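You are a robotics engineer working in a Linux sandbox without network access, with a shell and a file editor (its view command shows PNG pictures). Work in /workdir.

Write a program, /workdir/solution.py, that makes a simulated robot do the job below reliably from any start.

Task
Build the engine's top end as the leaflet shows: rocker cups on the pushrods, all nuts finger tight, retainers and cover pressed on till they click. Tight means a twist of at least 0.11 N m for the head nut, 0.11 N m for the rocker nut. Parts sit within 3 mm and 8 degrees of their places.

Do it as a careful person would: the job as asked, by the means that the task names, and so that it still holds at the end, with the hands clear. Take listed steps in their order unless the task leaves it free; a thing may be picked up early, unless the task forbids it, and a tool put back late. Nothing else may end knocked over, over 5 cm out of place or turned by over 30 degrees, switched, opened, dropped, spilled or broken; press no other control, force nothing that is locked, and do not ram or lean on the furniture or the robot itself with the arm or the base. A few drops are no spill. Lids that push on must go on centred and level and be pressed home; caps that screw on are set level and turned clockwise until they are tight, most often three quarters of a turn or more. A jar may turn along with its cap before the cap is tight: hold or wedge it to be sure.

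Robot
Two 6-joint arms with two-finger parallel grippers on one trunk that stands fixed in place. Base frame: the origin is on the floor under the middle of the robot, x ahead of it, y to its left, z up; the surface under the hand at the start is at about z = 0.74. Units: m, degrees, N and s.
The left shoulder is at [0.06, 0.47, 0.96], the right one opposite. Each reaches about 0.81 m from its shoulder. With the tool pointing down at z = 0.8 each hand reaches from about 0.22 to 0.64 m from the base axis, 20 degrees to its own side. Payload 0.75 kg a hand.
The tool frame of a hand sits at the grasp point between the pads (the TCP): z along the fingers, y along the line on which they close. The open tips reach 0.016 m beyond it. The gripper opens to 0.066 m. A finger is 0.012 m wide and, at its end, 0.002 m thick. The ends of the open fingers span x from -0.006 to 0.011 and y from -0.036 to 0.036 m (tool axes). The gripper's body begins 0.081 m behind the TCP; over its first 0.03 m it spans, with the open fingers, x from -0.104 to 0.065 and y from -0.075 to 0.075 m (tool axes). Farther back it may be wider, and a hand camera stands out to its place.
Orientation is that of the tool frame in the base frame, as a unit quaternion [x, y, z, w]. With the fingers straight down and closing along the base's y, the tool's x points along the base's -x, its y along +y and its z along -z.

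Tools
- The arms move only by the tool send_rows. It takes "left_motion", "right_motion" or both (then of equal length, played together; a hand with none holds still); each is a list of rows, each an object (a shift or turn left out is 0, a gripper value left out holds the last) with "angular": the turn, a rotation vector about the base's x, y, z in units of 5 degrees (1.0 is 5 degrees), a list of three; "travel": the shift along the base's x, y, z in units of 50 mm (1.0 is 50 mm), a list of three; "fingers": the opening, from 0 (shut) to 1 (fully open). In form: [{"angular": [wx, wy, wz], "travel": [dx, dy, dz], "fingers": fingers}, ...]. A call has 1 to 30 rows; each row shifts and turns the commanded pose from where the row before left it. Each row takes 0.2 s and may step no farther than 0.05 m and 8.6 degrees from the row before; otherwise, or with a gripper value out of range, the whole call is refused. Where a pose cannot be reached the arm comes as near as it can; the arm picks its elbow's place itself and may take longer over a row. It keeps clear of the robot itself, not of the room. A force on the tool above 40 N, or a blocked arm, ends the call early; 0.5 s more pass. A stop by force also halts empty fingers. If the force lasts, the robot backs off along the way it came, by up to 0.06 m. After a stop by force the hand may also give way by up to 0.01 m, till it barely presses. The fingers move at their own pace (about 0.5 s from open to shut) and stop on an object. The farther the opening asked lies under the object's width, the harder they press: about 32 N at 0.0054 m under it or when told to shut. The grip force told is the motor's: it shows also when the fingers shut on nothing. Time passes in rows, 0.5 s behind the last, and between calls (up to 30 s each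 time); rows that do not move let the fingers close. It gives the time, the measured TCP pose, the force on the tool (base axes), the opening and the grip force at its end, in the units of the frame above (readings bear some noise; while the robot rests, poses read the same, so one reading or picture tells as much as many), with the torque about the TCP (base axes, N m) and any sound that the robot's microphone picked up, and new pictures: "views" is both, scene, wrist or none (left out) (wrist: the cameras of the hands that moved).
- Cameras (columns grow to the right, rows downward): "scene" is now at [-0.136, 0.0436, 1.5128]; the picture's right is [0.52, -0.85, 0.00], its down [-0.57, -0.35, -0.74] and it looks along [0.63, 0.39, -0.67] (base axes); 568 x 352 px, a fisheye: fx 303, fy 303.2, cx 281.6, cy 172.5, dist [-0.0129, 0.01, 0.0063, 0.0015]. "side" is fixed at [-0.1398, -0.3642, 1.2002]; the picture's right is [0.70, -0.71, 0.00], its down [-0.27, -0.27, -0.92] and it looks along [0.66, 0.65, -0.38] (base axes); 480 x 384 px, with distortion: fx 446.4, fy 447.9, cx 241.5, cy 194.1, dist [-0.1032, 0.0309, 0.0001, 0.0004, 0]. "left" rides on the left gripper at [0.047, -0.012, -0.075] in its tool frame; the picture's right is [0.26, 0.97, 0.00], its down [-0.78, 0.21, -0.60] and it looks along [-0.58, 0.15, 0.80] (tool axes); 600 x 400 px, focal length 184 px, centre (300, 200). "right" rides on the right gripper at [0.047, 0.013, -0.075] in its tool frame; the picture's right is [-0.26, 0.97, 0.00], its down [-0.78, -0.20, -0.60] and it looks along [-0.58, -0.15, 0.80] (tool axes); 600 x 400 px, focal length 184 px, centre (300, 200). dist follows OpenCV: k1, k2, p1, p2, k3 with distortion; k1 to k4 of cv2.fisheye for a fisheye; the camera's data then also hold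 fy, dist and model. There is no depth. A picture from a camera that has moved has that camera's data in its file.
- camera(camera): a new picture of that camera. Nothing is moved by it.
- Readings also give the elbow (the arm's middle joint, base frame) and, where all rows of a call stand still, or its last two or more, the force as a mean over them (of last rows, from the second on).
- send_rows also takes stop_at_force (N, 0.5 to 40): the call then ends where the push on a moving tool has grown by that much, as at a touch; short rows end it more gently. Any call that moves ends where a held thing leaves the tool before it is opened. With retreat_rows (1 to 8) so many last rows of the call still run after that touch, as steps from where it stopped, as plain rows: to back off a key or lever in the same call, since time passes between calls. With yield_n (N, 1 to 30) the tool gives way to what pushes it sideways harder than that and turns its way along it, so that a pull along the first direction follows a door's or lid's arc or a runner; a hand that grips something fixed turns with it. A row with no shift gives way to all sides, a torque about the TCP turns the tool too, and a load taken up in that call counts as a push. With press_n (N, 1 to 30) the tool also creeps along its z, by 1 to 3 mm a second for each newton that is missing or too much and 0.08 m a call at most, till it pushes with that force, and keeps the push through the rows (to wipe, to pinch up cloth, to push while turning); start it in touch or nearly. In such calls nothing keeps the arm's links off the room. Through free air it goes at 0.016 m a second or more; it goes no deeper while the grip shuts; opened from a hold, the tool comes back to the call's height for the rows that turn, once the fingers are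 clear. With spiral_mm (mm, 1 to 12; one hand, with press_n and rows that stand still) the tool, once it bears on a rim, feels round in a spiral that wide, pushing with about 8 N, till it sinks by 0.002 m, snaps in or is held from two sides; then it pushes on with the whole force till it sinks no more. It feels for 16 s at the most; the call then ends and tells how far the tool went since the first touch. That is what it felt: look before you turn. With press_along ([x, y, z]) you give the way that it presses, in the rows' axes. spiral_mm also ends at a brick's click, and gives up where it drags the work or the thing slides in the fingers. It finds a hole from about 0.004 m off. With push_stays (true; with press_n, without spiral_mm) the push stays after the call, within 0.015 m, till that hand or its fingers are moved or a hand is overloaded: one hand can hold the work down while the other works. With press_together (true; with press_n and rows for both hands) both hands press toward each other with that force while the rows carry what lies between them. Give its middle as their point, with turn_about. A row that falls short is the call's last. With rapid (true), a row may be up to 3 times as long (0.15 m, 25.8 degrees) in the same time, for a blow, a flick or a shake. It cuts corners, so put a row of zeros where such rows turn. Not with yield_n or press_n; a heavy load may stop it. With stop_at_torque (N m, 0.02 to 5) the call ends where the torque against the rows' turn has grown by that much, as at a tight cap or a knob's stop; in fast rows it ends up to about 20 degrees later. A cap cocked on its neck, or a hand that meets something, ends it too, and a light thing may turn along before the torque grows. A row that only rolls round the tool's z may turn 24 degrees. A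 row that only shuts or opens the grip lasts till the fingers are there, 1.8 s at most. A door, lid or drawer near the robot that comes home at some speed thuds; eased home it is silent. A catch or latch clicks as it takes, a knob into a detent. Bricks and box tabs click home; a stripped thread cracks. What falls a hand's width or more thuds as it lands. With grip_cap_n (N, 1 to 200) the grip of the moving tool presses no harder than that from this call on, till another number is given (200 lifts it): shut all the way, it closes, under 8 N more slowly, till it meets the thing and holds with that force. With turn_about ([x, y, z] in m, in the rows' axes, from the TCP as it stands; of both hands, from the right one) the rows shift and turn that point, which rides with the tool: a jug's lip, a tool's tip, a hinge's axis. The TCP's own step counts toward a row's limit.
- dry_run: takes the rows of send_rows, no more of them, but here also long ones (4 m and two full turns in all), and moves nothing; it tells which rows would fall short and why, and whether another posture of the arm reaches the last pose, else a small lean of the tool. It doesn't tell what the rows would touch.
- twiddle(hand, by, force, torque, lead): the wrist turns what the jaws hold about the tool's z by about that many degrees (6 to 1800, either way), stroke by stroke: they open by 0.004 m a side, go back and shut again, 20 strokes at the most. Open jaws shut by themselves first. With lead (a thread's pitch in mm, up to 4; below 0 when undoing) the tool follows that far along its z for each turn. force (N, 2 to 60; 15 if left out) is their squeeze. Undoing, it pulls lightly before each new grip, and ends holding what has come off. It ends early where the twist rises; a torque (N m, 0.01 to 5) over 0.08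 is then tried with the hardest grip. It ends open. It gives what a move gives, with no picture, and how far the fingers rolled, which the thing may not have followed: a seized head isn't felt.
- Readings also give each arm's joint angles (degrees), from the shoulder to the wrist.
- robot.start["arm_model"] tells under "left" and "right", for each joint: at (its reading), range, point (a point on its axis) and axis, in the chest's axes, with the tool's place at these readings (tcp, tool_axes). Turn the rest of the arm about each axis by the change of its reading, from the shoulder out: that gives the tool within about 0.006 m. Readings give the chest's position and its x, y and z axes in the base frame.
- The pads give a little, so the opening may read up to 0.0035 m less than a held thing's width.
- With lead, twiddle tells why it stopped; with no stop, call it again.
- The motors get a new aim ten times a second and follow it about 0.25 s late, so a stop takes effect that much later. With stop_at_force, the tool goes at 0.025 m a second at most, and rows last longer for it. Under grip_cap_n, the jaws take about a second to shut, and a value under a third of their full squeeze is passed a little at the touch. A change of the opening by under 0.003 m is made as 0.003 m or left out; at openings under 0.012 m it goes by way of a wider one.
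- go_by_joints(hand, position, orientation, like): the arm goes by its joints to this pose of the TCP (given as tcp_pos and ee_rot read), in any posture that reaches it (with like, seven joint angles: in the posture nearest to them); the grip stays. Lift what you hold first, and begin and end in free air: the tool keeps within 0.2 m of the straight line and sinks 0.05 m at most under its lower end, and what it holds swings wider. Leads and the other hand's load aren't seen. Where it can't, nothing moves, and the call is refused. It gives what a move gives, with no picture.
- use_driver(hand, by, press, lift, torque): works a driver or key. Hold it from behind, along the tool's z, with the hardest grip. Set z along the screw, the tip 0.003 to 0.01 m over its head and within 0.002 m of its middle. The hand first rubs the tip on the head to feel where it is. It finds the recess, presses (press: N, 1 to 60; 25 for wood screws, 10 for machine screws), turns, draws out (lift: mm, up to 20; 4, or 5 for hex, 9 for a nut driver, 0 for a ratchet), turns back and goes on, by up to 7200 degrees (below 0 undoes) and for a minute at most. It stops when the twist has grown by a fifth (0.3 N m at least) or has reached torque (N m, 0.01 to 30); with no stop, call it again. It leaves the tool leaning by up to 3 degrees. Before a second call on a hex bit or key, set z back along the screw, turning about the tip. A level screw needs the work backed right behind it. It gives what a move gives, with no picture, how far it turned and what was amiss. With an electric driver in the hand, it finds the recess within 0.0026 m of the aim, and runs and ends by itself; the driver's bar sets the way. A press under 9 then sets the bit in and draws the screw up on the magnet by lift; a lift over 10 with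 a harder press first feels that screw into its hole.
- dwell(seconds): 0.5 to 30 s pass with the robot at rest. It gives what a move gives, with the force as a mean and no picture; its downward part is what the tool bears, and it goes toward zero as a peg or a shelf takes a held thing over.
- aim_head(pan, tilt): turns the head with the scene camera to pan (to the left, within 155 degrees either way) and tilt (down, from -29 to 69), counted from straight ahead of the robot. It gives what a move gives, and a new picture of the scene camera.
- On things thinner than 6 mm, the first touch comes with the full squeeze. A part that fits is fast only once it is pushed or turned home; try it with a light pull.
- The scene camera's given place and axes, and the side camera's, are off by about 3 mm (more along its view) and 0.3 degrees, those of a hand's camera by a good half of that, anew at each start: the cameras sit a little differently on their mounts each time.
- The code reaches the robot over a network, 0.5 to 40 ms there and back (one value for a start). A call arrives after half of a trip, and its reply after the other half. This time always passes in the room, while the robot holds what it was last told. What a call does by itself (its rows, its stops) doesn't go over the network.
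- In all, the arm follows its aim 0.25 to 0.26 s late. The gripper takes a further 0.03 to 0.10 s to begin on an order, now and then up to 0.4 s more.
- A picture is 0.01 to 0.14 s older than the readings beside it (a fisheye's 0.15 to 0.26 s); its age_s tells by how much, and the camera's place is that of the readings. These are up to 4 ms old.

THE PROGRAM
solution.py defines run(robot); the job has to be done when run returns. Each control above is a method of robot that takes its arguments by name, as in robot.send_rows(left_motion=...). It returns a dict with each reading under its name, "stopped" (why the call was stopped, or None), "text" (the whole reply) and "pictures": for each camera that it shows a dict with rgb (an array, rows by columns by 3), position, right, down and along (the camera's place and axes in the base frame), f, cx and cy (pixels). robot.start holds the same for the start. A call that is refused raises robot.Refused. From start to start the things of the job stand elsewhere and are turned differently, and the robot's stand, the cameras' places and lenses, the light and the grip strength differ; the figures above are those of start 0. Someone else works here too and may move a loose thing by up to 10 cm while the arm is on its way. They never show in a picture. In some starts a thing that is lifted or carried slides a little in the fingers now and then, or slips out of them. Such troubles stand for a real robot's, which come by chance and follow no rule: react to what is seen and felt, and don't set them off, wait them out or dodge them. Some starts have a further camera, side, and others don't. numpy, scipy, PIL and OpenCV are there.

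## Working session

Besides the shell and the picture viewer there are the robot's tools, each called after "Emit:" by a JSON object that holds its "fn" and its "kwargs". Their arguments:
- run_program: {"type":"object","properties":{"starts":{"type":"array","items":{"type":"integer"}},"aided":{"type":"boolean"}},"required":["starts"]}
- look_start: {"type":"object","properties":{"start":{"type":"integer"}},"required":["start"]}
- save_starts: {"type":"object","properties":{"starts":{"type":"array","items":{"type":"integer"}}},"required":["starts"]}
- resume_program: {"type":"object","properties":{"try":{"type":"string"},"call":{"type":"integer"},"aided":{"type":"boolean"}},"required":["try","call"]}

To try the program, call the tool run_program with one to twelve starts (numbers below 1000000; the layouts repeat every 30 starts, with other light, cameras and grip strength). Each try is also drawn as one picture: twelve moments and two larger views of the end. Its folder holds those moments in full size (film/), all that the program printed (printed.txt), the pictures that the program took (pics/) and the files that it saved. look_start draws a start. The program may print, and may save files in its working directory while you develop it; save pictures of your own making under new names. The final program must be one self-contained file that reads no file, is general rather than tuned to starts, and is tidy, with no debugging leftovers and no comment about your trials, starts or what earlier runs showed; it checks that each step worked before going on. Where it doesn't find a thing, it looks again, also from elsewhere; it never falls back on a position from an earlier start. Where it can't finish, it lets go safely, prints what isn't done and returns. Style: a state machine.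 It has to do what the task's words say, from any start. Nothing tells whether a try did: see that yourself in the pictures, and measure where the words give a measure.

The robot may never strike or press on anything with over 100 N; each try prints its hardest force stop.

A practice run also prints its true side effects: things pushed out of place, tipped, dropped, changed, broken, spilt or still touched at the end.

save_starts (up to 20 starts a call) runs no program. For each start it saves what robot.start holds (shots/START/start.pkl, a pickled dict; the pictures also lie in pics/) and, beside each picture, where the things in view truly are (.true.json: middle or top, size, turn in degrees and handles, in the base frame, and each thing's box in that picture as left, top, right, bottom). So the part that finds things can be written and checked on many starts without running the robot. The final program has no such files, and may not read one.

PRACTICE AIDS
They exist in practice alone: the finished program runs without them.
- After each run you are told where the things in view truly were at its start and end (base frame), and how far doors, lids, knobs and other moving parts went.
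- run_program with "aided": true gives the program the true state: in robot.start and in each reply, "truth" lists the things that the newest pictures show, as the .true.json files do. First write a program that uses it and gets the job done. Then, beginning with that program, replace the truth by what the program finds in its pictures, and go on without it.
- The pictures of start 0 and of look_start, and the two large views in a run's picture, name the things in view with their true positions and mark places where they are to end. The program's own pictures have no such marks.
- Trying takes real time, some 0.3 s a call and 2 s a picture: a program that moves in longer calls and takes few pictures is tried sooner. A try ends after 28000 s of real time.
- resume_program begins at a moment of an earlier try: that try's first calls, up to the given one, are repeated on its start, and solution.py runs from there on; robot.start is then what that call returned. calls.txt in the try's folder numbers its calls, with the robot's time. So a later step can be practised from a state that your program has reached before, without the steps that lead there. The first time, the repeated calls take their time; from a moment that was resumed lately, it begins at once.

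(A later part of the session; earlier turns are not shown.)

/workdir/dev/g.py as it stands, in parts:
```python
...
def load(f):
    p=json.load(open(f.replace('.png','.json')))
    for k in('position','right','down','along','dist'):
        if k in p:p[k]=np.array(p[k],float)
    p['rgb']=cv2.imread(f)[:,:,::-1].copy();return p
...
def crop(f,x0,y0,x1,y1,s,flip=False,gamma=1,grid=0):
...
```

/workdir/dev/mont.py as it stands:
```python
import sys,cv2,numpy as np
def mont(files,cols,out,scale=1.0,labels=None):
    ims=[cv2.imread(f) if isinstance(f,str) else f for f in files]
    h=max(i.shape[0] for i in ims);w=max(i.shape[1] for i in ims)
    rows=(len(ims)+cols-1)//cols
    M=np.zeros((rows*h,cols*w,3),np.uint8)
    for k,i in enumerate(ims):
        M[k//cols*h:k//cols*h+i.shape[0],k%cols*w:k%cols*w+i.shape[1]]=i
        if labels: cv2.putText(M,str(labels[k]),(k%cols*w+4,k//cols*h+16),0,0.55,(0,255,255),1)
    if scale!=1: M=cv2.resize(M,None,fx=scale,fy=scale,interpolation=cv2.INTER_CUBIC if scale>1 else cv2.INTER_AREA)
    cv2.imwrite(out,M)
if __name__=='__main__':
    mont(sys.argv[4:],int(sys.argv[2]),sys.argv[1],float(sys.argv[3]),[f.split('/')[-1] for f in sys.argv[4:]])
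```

```bash
cd /workdir; cut -c1-170 runs/005_start0/printed.txt | head -80; ls runs/005_start0/pics | grep png | tr '\n' ' '; python3 - <<'E'
import pickle
L=pickle.load(open('runs/005_start0/log.pkl','rb'))
seen=0
for i,l in enumerate(L):
    ex=[t for t in l['text'].split('\n') if not t.startswith(('left_','right_','t:','chest','head','left joints'))]
    if ex: print(i,ex)
E
```

```text
0  t 2.8 pos [0.3483, -0.2972, 1.0015] err [-1.7  2.8  1.5] [-0.1  0.9  0. ] F [3.9, 1.3, -0.9] T [-0.03, 0.01, -0.03] gap 0.0659 0.1 
1  t 5.5 pos [0.543, 0.4184, 1.0472] err [-7.  -1.6 -2.8] [-0.1  0.7 -0.5] F [-1.5, -0.4, -0.8] T [0.01, 0.06, -0.01] gap 0.0659 0.0 
2 leaf t 10.3 pos [0.7246, 0.5622, 0.9708] err [-3.  -3.5 -5.9] [-0.4  0.4 -0.4] F [-6.2, -1.0, -1.6] T [0.02, -0.02, -0.03] gap 0.0659 0.1 
3 leaf t 12.4 pos [0.7333, 0.481, 0.9722] err [-2.3 -0.3 -4.5] [-0.3  0.2 -0.2] F [-5.8, 1.0, -0.8] T [-0.02, -0.11, -0.02] gap 0.0659 0.0 
4 leaf t 14.6 pos [0.7421, 0.3965, 0.9714] err [-1.5 -0.4 -5.3] [-0.2  0.2 -0.3] F [-7.0, 1.6, -0.8] T [-0.03, -0.11, -0.02] gap 0.0659 0.2 
5 leaf t 16.8 pos [0.7483, 0.3219, 0.9687] err [-3.3  9.4 -8. ] [ 0.   0.2 -0.4] F [-4.4, 1.7, 0.2] T [-0.05, -0.09, -0.07] gap 0.0659 0.1 
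6 leaf t 17.5 pos [0.7486, 0.3218, 0.9691] err [-11.   93.7  -7.6] [-0.   0.2 -0.2] F [-3.6, 1.0, -0.5] T [-0.01, -0.11, -0.04] gap 0.0659 0.1 
7 leaf t 19.7 pos [0.7045, 0.3212, 0.8703] err [-13.9  96.5 -33. ] [ 0.7  2.3 -0.1] F [5.6, -1.9, -0.7] T [0.05, 0.12, 0.03] gap 0.0659 0.1 
8 leaf t 21.8 pos [0.6964, 0.4024, 0.873] err [-14.   93.3 -30.3] [ 0.2  2.3 -0.1] F [6.1, -1.2, -1.8] T [0.03, 0.1, 0.01] gap 0.0659 0.1 
9 leaf t 24.0 pos [0.688, 0.4856, 0.8738] err [-14.4  92.1 -29.5] [-0.4  2.4 -0.5] F [5.7, -0.6, -1.9] T [0.03, 0.1, -0.02] gap 0.0659 0.0 
10 leaf t 26.1 pos [0.6797, 0.5686, 0.8746] err [-14.7  90.7 -28.7] [-0.9  2.1 -0.5] F [0.3, 0.0, -1.3] T [0.03, -0.12, 0.01] gap 0.0659 0.0 
11 leaf t 28.3 pos [0.6723, 0.6521, 0.8976] err [-14.1  89.8  -5.7] [-0.7  0.2 -0.5] F [-4.8, -2.4, -0.3] T [0.03, -0.08, 0.03] gap 0.0659 0.1 
12  t 30.8 pos [0.5425, 0.5146, 1.0125] err [ -7.5  94.6 -17.5] [-0.8  1.3  0.1] F [4.2, -0.3, 0.1] T [0.0, -0.1, 0.04] gap 0.0659 0.0 
13  t 32.6 pos [0.4371, 0.4299, 0.9622] err [-7.9 94.9 -7.8] [-0.2  0.8  0. ] F [3.4, 0.1, -0.9] T [0.04, -0.13, -0.03] gap 0.0659 0.1 
14 block t 33.7 pos [0.4333, 0.4275, 0.9258] err [-11.7  92.5   0.8] [-0.5 -0.7  0.1] F [-3.7, 0.7, -1.8] T [0.06, -0.08, -0.02] gap 0.0659 0.2 
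15 block t 35.9 pos [0.4207, 0.445, 0.9152] err [-11.4  94.7  -9.8] [-0.9  2.3  0.7] F [4.1, -0.2, -0.7] T [-0.04, 0.15, 0.03] gap 0.0659 0.1 
16 block t 37.8 pos [0.4325, 0.4786, 0.9148] err [-12.5  93.6 -10.2] [-0.6  3.1  0.2] F [3.2, 0.2, -1.3] T [0.05, 0.15, 0.03] gap 0.0659 0.0 
17 block t 42.5 pos [0.422, 0.4152, 0.9225] err [-10.1  95.5  -2.5] [ 0.3  0.1 -0. ] F [1.9, 0.0, 0.1] T [0.0, 0.06, -0.03] gap 0.0659 0.1 
18 block t 44.4 pos [0.4295, 0.3808, 0.9188] err [-15.5  95.8  -6.2] [1.5 1.2 0. ] F [-1.6, 0.3, -0.5] T [0.05, 0.1, -0.02] gap 0.0659 0.0 
19 block t 47.7 pos [0.3348, 0.4269, 0.9032] err [-10.2  91.9  -1.8] [-0.2  0.5  0.2] F [2.9, -1.1, 0.7] T [0.05, 0.12, 0.01] gap 0.0659 0.1 
20 block t 50.1 pos [0.461, 0.4291, 0.9243] err [-14.   94.1  -0.7] [-0.5 -0.6  0.4] F [-4.2, 0.5, -0.9] T [0.0, -0.07, -0.04] gap 0.0659 0.1 
21 head t 53.5 pos [0.5076, 0.629, 0.8839] err [-12.4  93.   -1.1] [-1.1  0.2  0.4] F [-5.0, -1.7, 0.6] T [-0.01, -0.09, 0.01] gap 0.0659 0.0 
22 head t 55.6 pos [0.4942, 0.6431, 0.8674] err [-12.9  91.8 -17.6] [-1.9  2.8  0.8] F [5.6, 1.7, 0.1] T [-0.02, 0.08, 0.01] gap 0.0659 0.0 
23 head t 57.6 pos [0.5072, 0.6785, 0.8833] err [-12.8  92.5  -1.7] [-1.   1.6  0.2] F [-5.2, -1.8, 0.5] T [0.09, -0.06, -0.03] gap 0.0659 0.0 
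24 head t 62.3 pos [0.4924, 0.6159, 0.8676] err [-14.7  95.2 -17.4] [-0.9  1.5  0.1] F [4.1, 2.6, -0.5] T [-0.02, 0.11, -0.04] gap 0.0659 0.1 
25 head t 64.3 pos [0.5061, 0.5807, 0.8693] err [-13.9  94.7 -15.7] [0.3 1.9 0.2] F [4.4, 0.6, -1.0] T [-0.05, 0.09, 0.0] gap 0.0659 0.1 
26 head t 67.6 pos [0.4076, 0.6264, 0.8559] err [-12.4  90.4  -9.1] [-1.8  1.2 -0.1] F [3.3, 1.7, 0.0] T [-0.07, 0.06, -0.05] gap 0.0659 0.1 
27 head t 70.0 pos [0.5359, 0.6316, 0.8821] err [-14.1  95.6  -2.9] [-1.  -0.7  0.9] F [-3.8, -1.1, 1.1] T [-0.01, -0.03, 0.0] gap 0.0659 0.0 
28  t 72.1 pos [0.3905, 0.6221, 0.9416] err [-9.5 92.1 -8.4] [-1.5  0.5 -0.1] F [3.9, 1.1, 0.4] T [-0.02, 0.08, -0.03] gap 0.0659 0.0 
29 gasket t 74.0 pos [0.3442, 0.627, 0.875] err [-10.8  95.    5. ] [-0.6 -1.9  0.3] F [0.3, -0.2, 0.9] T [0.0, -0.09, -0.02] gap 0.0659 0.0 
30 gasket t 76.2 pos [0.3285, 0.6401, 0.8644] err [-13.6  92.8  -5.6] [-2.5  1.4  0.4] F [3.0, 1.5, -1.4] T [-0.01, 0.08, 0.02] gap 0.0659 0.1 
31 gasket t 77.9 pos [0.3398, 0.6727, 0.8698] err [-15.2  90.7  -0.2] [-1.7  1.5  0.2] F [-2.6, -1.7, -0.1] T [0.07, -0.07, -0.03] gap 0.0659 0.1 
32 gasket t 82.7 pos [0.3284, 0.6112, 0.8637] err [-13.7  94.5  -6.3] [-0.2 -0.1  0.2] F [3.1, 1.6, -1.3] T [-0.02, 0.07, -0.02] gap 0.0659 0.1 
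33 gasket t 84.5 pos [0.3393, 0.5759, 0.8668] err [-15.7  93.9  -3.2] [0.8 0.8 0.2] F [4.2, 1.4, -1.1] T [-0.02, 0.11, 0.04] gap 0.0659 0.0 
34 gasket t 87.8 pos [0.2451, 0.6282, 0.853] err [-9.9 96.2  3. ] [-0.7 -1.3 -0.2] F [0.9, 1.1, 1.0] T [0.12, -0.01, 0.01] gap 0.0659 0.1 
35 gasket t 90.2 pos [0.3691, 0.6254, 0.8702] err [-15.9  93.4   0.2] [-0.8 -1.6  0.9] F [-3.2, -0.7, 0.3] T [0.02, -0.07, 0.03] gap 0.0659 0.0 
36  t 91.7 pos [0.3677, 0.6922, 0.9412] err [-12.3  92.2  -8.8] [-2.1  0.8  0.1] F [3.9, 2.4, 0.1] T [-0.03, 0.09, 0.01] gap 0.0659 0.1 
37 cover t 94.3 pos [0.4069, 0.8129, 0.8982] err [-13.1  92.9  -1.8] [-1.4 -1.1  0.4] F [-4.7, -4.5, -0.2] T [0.05, -0.06, 0.0] gap 0.0659 0.1 
38 cover t 96.5 pos [0.3942, 0.8273, 0.8814] err [-12.9  92.  -18.6] [-3.4  2.   0.7] F [4.3, 4.1, 0.4] T [-0.07, 0.06, -0.03] gap 0.0659 0.1 
39 cover t 98.4 pos [0.4067, 0.8622, 0.8966] err [-13.3  92.2  -3.4] [-2.1  1.6  0.3] F [-3.5, -4.6, -0.8] T [0.01, 0.0, -0.01] gap 0.0659 0.0 
40 cover t 103.2 pos [0.3923, 0.7984, 0.8821] err [-14.8  93.7 -17.9] [-1.4  0.3  0.3] F [3.1, 4.0, -0.5] T [-0.03, 0.06, -0.01] gap 0.0659 0.0 
41 cover t 105.0 pos [0.4048, 0.7638, 0.8847] err [-15.2  93.8 -15.3] [-0.5  1.1  0.2] F [3.1, 2.8, -1.3] T [-0.11, 0.07, -0.02] gap 0.0659 0.1 
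42 cover t 108.4 pos [0.3075, 0.8127, 0.8749] err [-12.5  92.7  -5.1] [-2.  -0.6  0.2] F [0.0, 1.6, -1.2] T [0.09, -0.01, 0.04] gap 0.0659 0.1 
43 cover t 110.7 pos [0.4383, 0.8157, 0.8969] err [-11.7  95.7  -3.1] [-1.3 -1.4  0.8] F [-4.7, -3.2, -0.4] T [0.02, -0.03, -0.04] gap 0.0659 0.1 
44  t 114.1 pos [0.3889, 0.4975, 0.9914] err [-11.1  97.5  -8.6] [-1.   0.3  0.5] F [3.9, 0.3, 1.5] T [-0.01, 0.1, 0.01] gap 0.0659 0.0 
45  t 117.2 pos [0.4054, 0.1781, 0.9476] err [-14.6  98.1  -2.4] [-0.7 -0.9  0.3] F [-2.7, 2.0, -0.9] T [-0.02, -0.07, 0.02] gap 0.0659 0.0 
46 tray t 118.6 pos [0.4055, 0.1756, 0.8985] err [-14.5  95.6  -1.5] [-0.2 -1.1  0.7] F [-4.5, 2.7, -0.8] T [-0.05, -0.08, 0.01] gap 0.0659 0.0 
47 tray t 120.9 pos [0.3928, 0.1931, 0.8853] err [-14.3  97.8 -14.7] [-0.1  1.8  1.1] F [3.2, -3.7, 0.0] T [0.03, 0.05, -0.01] gap 0.0659 0.0 
48 tray t 122.6 pos [0.4044, 0.2258, 0.8864] err [-15.6  95.8 -13.6] [0.4 2.8 0.5] F [3.9, -2.3, -0.5] T [0.07, 0.08, 0.02] gap 0.0659 0.1 
49 tray t 127.4 pos [0.3922, 0.1642, 0.8986] err [-14.9  99.5  -1.4] [ 1.4 -1.1  0.4] F [-3.3, 2.3, -0.5] T [0.08, 0.06, -0.01] gap 0.0659 0.1 
50 tray t 129.1 pos [0.4061, 0.1288, 0.8988] err [-13.9  98.8  -1.2] [ 1.9 -0.4  0.3] F [-2.7, 3.2, -0.8] T [-0.07, -0.04, -0.01] gap 0.0659 0.1 
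51 tray t 132.5 pos [0.3076, 0.1796, 0.8698] err [-12.4  99.6 -10.2] [ 0.8 -0.2  0.7] F [1.3, -2.7, 0.1] T [0.09, 0.04, 0.09] gap 0.0659 0.0 
52 tray t 134.8 pos [0.4369, 0.1775, 0.8976] err [-13.1  97.5  -2.4] [ 0.1 -1.4  0.8] F [-4.5, 2.0, 0.1] T [-0.05, -0.09, 0.0] gap 0.0659 0.0 
53  t 137.5 pos [0.3892, 0.394, 0.9958] err [-10.8  94.   -4.2] [-0.6  0.6  0.6] F [3.6, -2.0, 0.7] T [0.02, 0.08, 0.04] gap 0.0659 0.1 
54  t 139.4 pos [0.4072, 0.4249, 0.9551] err [-12.8  94.9   5.1] [-0.8 -1.4  0.5] F [0.2, -0.3, 1.2] T [0.0, 0.12, -0.02] gap 0.0659 0.1 
55 step0 1 t 140.2 pos [0.407, 0.4253, 0.9533] err [-14.   95.3   3.3] [-0.7 -1.1  0.5] F [-1.1, -0.2, 1.4] T [0.03, 0.04, 0.0] gap 0.0659 0.1 
56 step0 1 t 140.9 pos [0.407, 0.4253, 0.9533] err [-15.   95.3   3.3] [-0.7 -1.1  0.5] F [-1.1, 0.4, 0.6] T [0.04, 0.06, -0.02] gap 0.0659 0.1 
57 step0 1 t 141.7 pos [0.4071, 0.4257, 0.9521] err [-15.9  95.7   2.1] [-0.7 -0.9  0.5] F [-2.3, 0.2, 0.0] T [0.06, 0.04, 0.01] gap 0.0659 0.1 
58 step0 1 t 142.4 pos [0.4075, 0.4255, 0.9507] err [-16.5  95.5   0.7] [-0.7 -0.7  0.5] F [-3.3, 0.0, -0.2] T [-0.02, 0.03, 0.01] gap 0.0659 0.1 
59 step0 1 t 143.2 pos [0.4091, 0.4254, 0.9505] err [-15.9  95.4   0.5] [-0.7 -0.7  0.5] F [-3.4, 0.4, -0.7] T [0.0, 0.03, -0.02] gap 0.0659 0.0 
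60 step0 1 t 143.9 pos [0.4103, 0.4261, 0.9513] err [-15.7  96.1   1.3] [-0.7 -0.9  0.5] F [-2.7, 0.6, -0.4] T [0.04, -0.07, 0.01] gap 0.0659 0.0 
61 step0 -1 t 144.7 pos [0.4105, 0.4264, 0.9514] err [-14.5  96.4   1.4] [-0.7 -0.9  0.5] F [-1.6, 0.5, -0.6] T [0.0, -0.01, 0.03] gap 0.0659 0.0 
62 step0 -1 t 145.4 pos [0.4105, 0.4264, 0.9514] err [-13.5  96.4   1.4] [-0.7 -0.9  0.5] F [-1.4, 0.5, 0.4] T [0.01, -0.02, 0.01] gap 0.0659 0.1 
63 step0 -1 t 146.2 pos [0.4105, 0.4265, 0.9513] err [-12.5  96.5   1.3] [-0.7 -0.9  0.5] F [1.4, -1.1, 1.2] T [-0.04, 0.08, -0.04] gap 0.0659 0.0 
64 step0 -1 t 146.9 pos [0.4097, 0.4265, 0.9506] err [-12.3  96.5   0.6] [-0.7 -0.7  0.5] F [2.4, 0.6, 1.0] T [0.0, 0.03, 0.0] gap 0.0659 0.1 
65 step0 -1 t 147.7 pos [0.4078, 0.4266, 0.9487] err [-13.2  96.6  -1.3] [-0.7 -0.5  0.5] F [1.7, 1.1, 0.6] T [0.0, 0.14, 0.0] gap 0.0659 0.1 
66 step0 -1 t 148.4 pos [0.407, 0.4265, 0.9481] err [-13.   96.5  -1.9] [-0.6 -0.3  0.5] F [2.0, -0.2, 1.3] T [0.01, 0.1, -0.02] gap 0.0659 0.0 
67 step0 -1 t 149.2 pos [0.4059, 0.4266, 0.9473] err [-13.1  96.6  -2.7] [-0.6 -0.1  0.5] F [2.8, -0.8, 0.3] T [0.02, 0.05, -0.02] gap 0.0659 0.1 
68 step0 -1 t 149.9 pos [0.4043, 0.4269, 0.9453] err [-13.7  96.9  -4.7] [-0.6  0.1  0.5] F [4.0, -0.6, 0.4] T [0.0, 0.1, 0.0] gap 0.0659 0.1 
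69 step1 1 t 150.7 pos [0.4042, 0.4273, 0.9452] err [-13.8  96.3  -4.8] [-0.6  0.2  0.5] F [2.7, 0.0, 0.0] T [-0.01, 0.07, 0.0] gap 0.0659 0.2 
70 step1 1 t 151.4 pos [0.4041, 0.4278, 0.9451] err [-13.9  95.8  -4.9] [-0.6  0.1  0.5] F [2.5, -0.3, 0.6] T [-0.01, 0.06, -0.01] gap 0.0659 0.0 
71 step1 1 t 152.2 pos [0.4041, 0.4282, 0.9451] err [-13.9  95.2  -4.9] [-0.6  0.1  0.5] F [2.2, -0.2, -0.1] T [0.05, 0.09, -0.04] gap 0.0659 0.0 
72 step1 1 t 152.9 pos [0.4042, 0.429, 0.9452] err [-13.8  95.   -4.8] [-0.6  0.1  0.5] F [2.3, 0.1, 0.7] T [0.01, 0.07, -0.01] gap 0.0659 0.0 
73 step1 1 t 153.7 pos [0.4045, 0.4312, 0.9451] err [-13.5  96.2  -4.9] [-0.6  0.1  0.5] F [2.8, -0.2, 0.2] T [-0.01, 0.07, 0.0] gap 0.0659 0.0 
74 step1 1 t 154.4 pos [0.4046, 0.4318, 0.9449] err [-13.4  95.8  -5.1] [-0.6  0.1  0.5] F [2.5, 0.8, -0.2] T [0.02, 0.03, 0.0] gap 0.0659 0.0 
75 step1 -1 t 155.2 pos [0.4046, 0.4318, 0.945] err [-13.4  96.8  -5. ] [-0.6  0.1  0.5] F [1.2, 0.3, -1.8] T [0.02, 0.05, 0.02] gap 0.0659 0.0 
76 step1 -1 t 155.9 pos [0.4046, 0.4318, 0.9451] err [-13.4  97.8  -4.9] [-0.6  0.1  0.5] F [2.2, 0.0, -1.2] T [0.01, 0.0, -0.02] gap 0.0659 0.1 
77 step1 -1 t 156.7 pos [0.404, 0.4305, 0.9454] err [-14.   97.5  -4.6] [-0.6  0.1  0.5] F [2.1, -0.5, -0.3] T [0.01, 0.06, 0.0] gap 0.0659 0.2 
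78 step1 -1 t 157.4 pos [0.404, 0.4297, 0.9452] err [-14.   97.7  -4.8] [-0.6  0.1  0.5] F [1.5, -0.1, -0.3] T [0.02, 0.03, -0.02] gap 0.0659 0.1 
79 step1 -1 t 158.2 pos [0.4038, 0.4286, 0.9452] err [-14.2  97.6  -4.8] [-0.6  0.1  0.5] F [2.3, -0.1, -1.3] T [-0.02, 0.08, -0.04] gap 0.0659 0.0 
000_left.png 000_right.png 000_scene.png 000_side.png 004_left.png 005_left.png 007_left.png 008_left.png 009_left.png 011_left.png 012_left.png 013_left.png 015_left.png 016_left.png 020_left.png 021_left.png 023_left.png 024_left.png 026_left.png 027_left.png 029_left.png 030_left.png 032_left.png 033_left.png 034_left.png 036_left.png 037_left.png 039_left.png 041_left.png 043_left.png 044_left.png 045_left.png 047_left.png 048_left.png 050_left.png 052_left.png 054_left.png 055_left.png 056_left.png 058_left.png 059_left.png 060_left.png 065_left.png 066_left.png 067_left.png 068_left.png 070_left.png 071_left.png 072_left.png 0 ["right joints allow a turn about the tool's z of: [140.0, -200.0]"]
5 ['left hand out of reach, approached as far as the arm can: row 8 (row 8: the arm is stretched; short by 0.011 m and 0.0 degrees)']
6 ['left hand out of reach, approached as far as the arm can: row 1 (row 1: the arm is stretched; short by 0.01 m and 0.0 degrees)']
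```

```bash
cd /workdir/dev && python3 - <<'E'
from g import *
fs=sorted(glob.glob('../runs/005_start0/pics/*left.png'))[1:]
print(len(fs))
mont([crop(f,150,60,520,400,1.7,True) for f in fs[:4]+fs[5:10]],3,'../tmp/m.png')
E
```

```text
45
```

View /workdir/tmp/m.png

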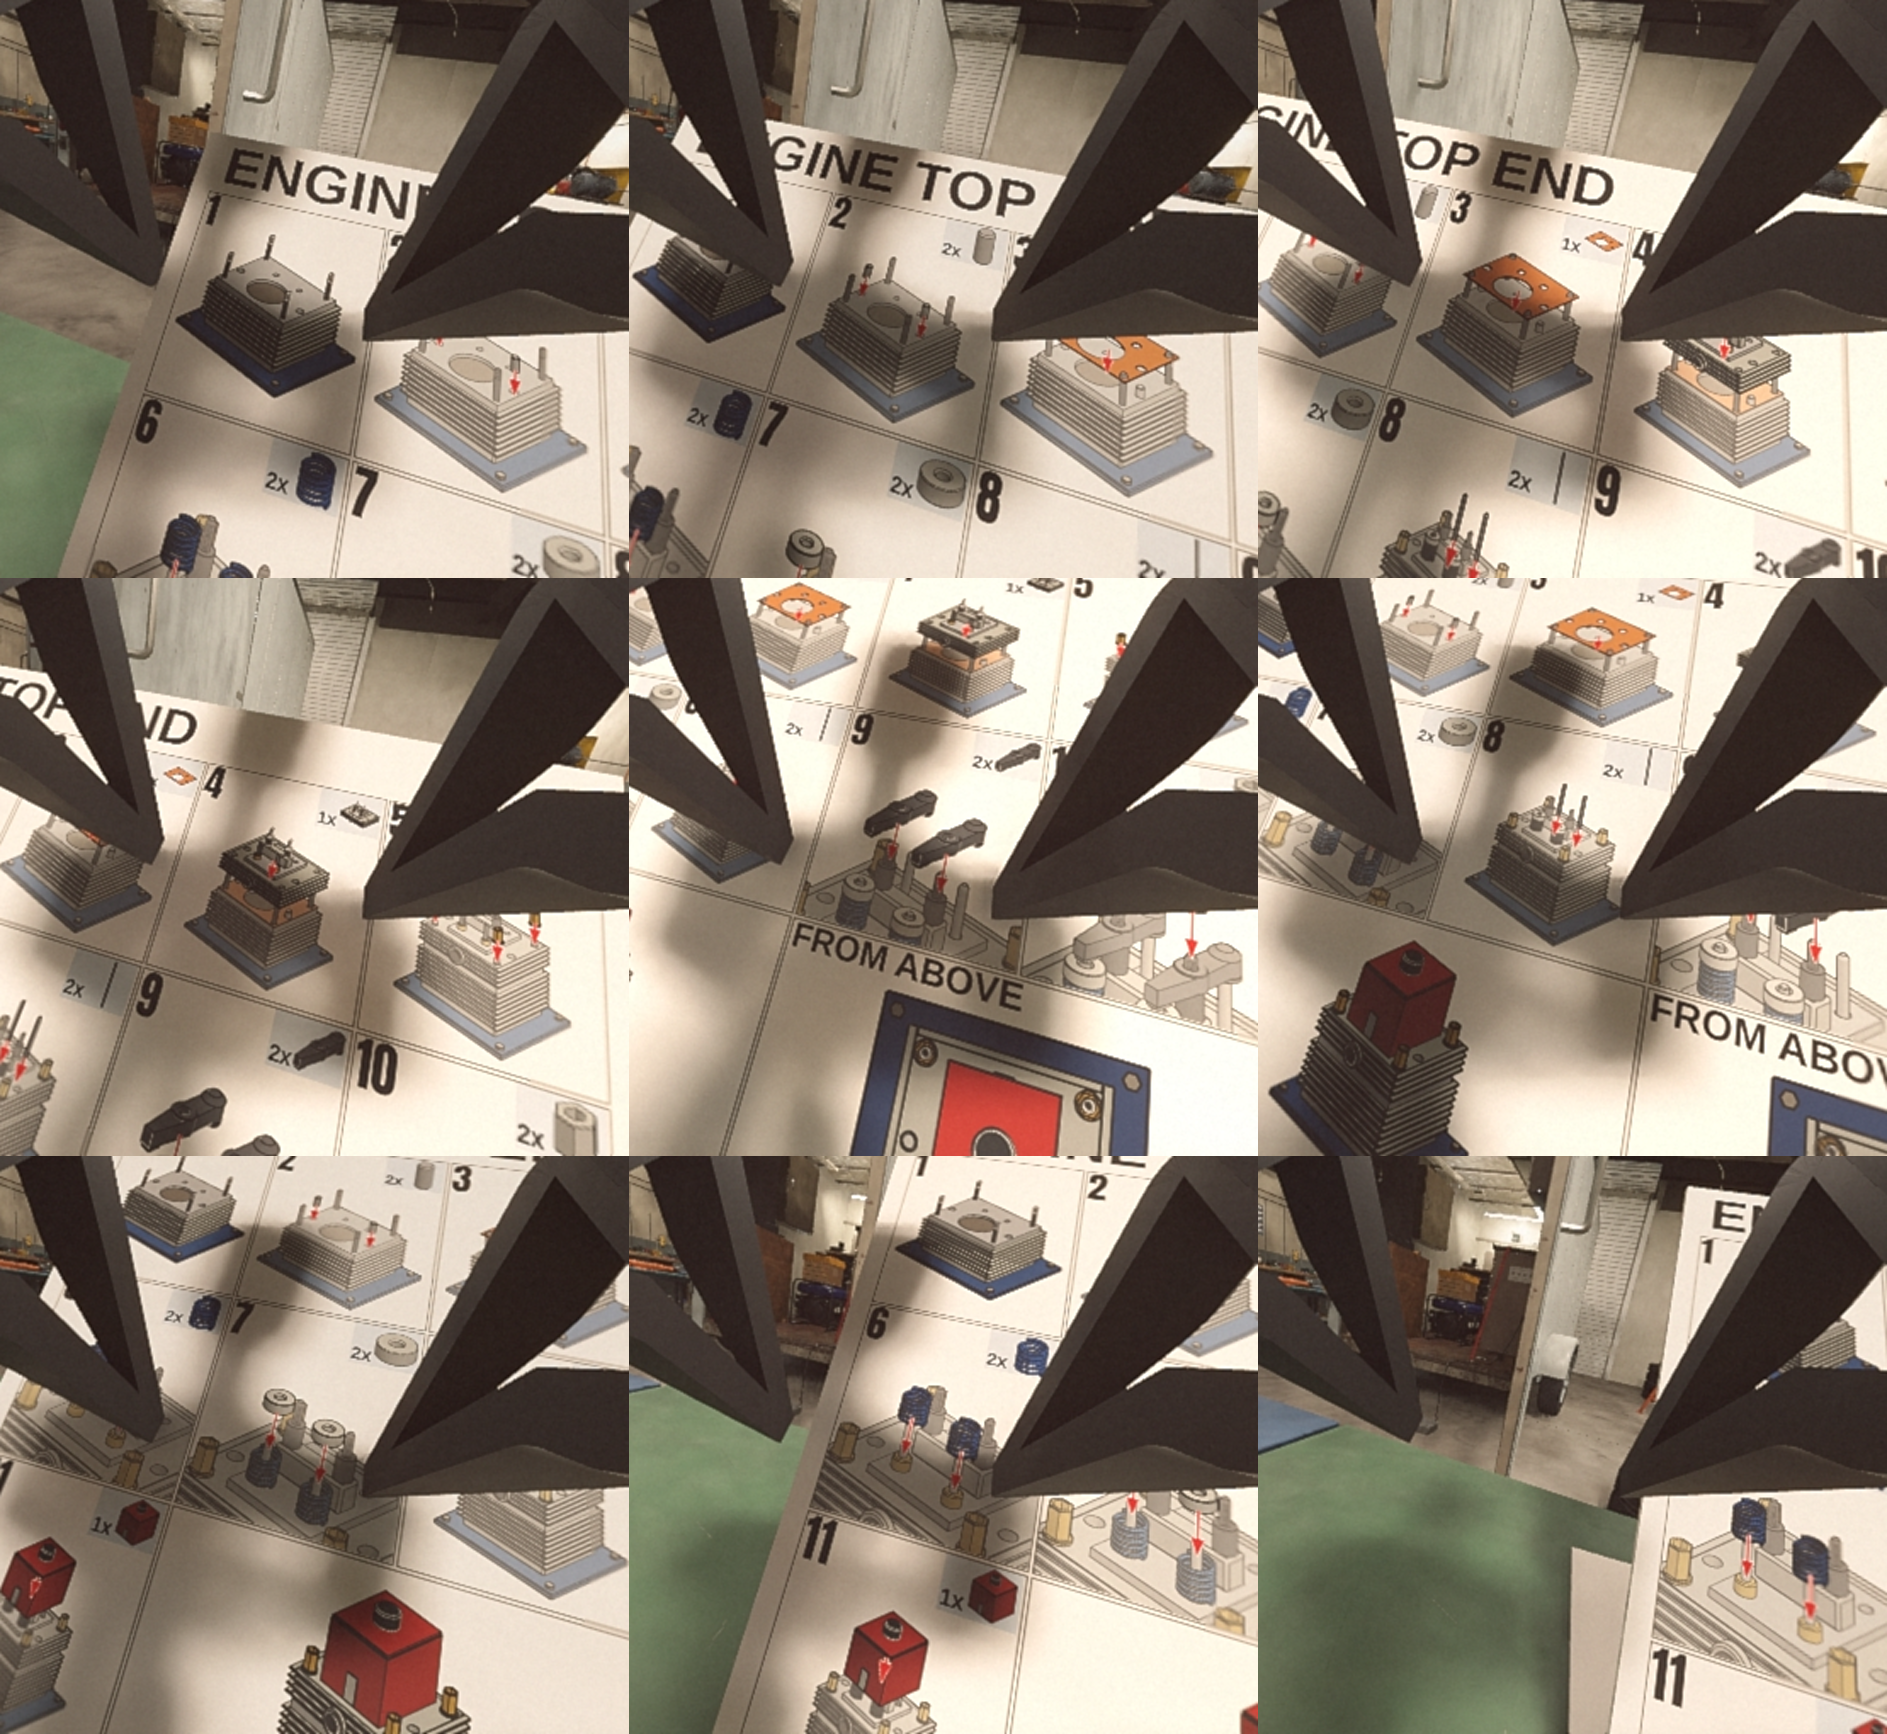

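```bash
cd /workdir/dev && python3 - <<'E'
from g import *
fs=sorted(glob.glob('../runs/005_start0/pics/*left.png'))[11:]
mont([crop(f,0,100,600,400,.8,True) for f in fs],4,'../tmp/m.png',labels=[f[-12:-9] for f in fs])
E
```

```text
(no output)
```

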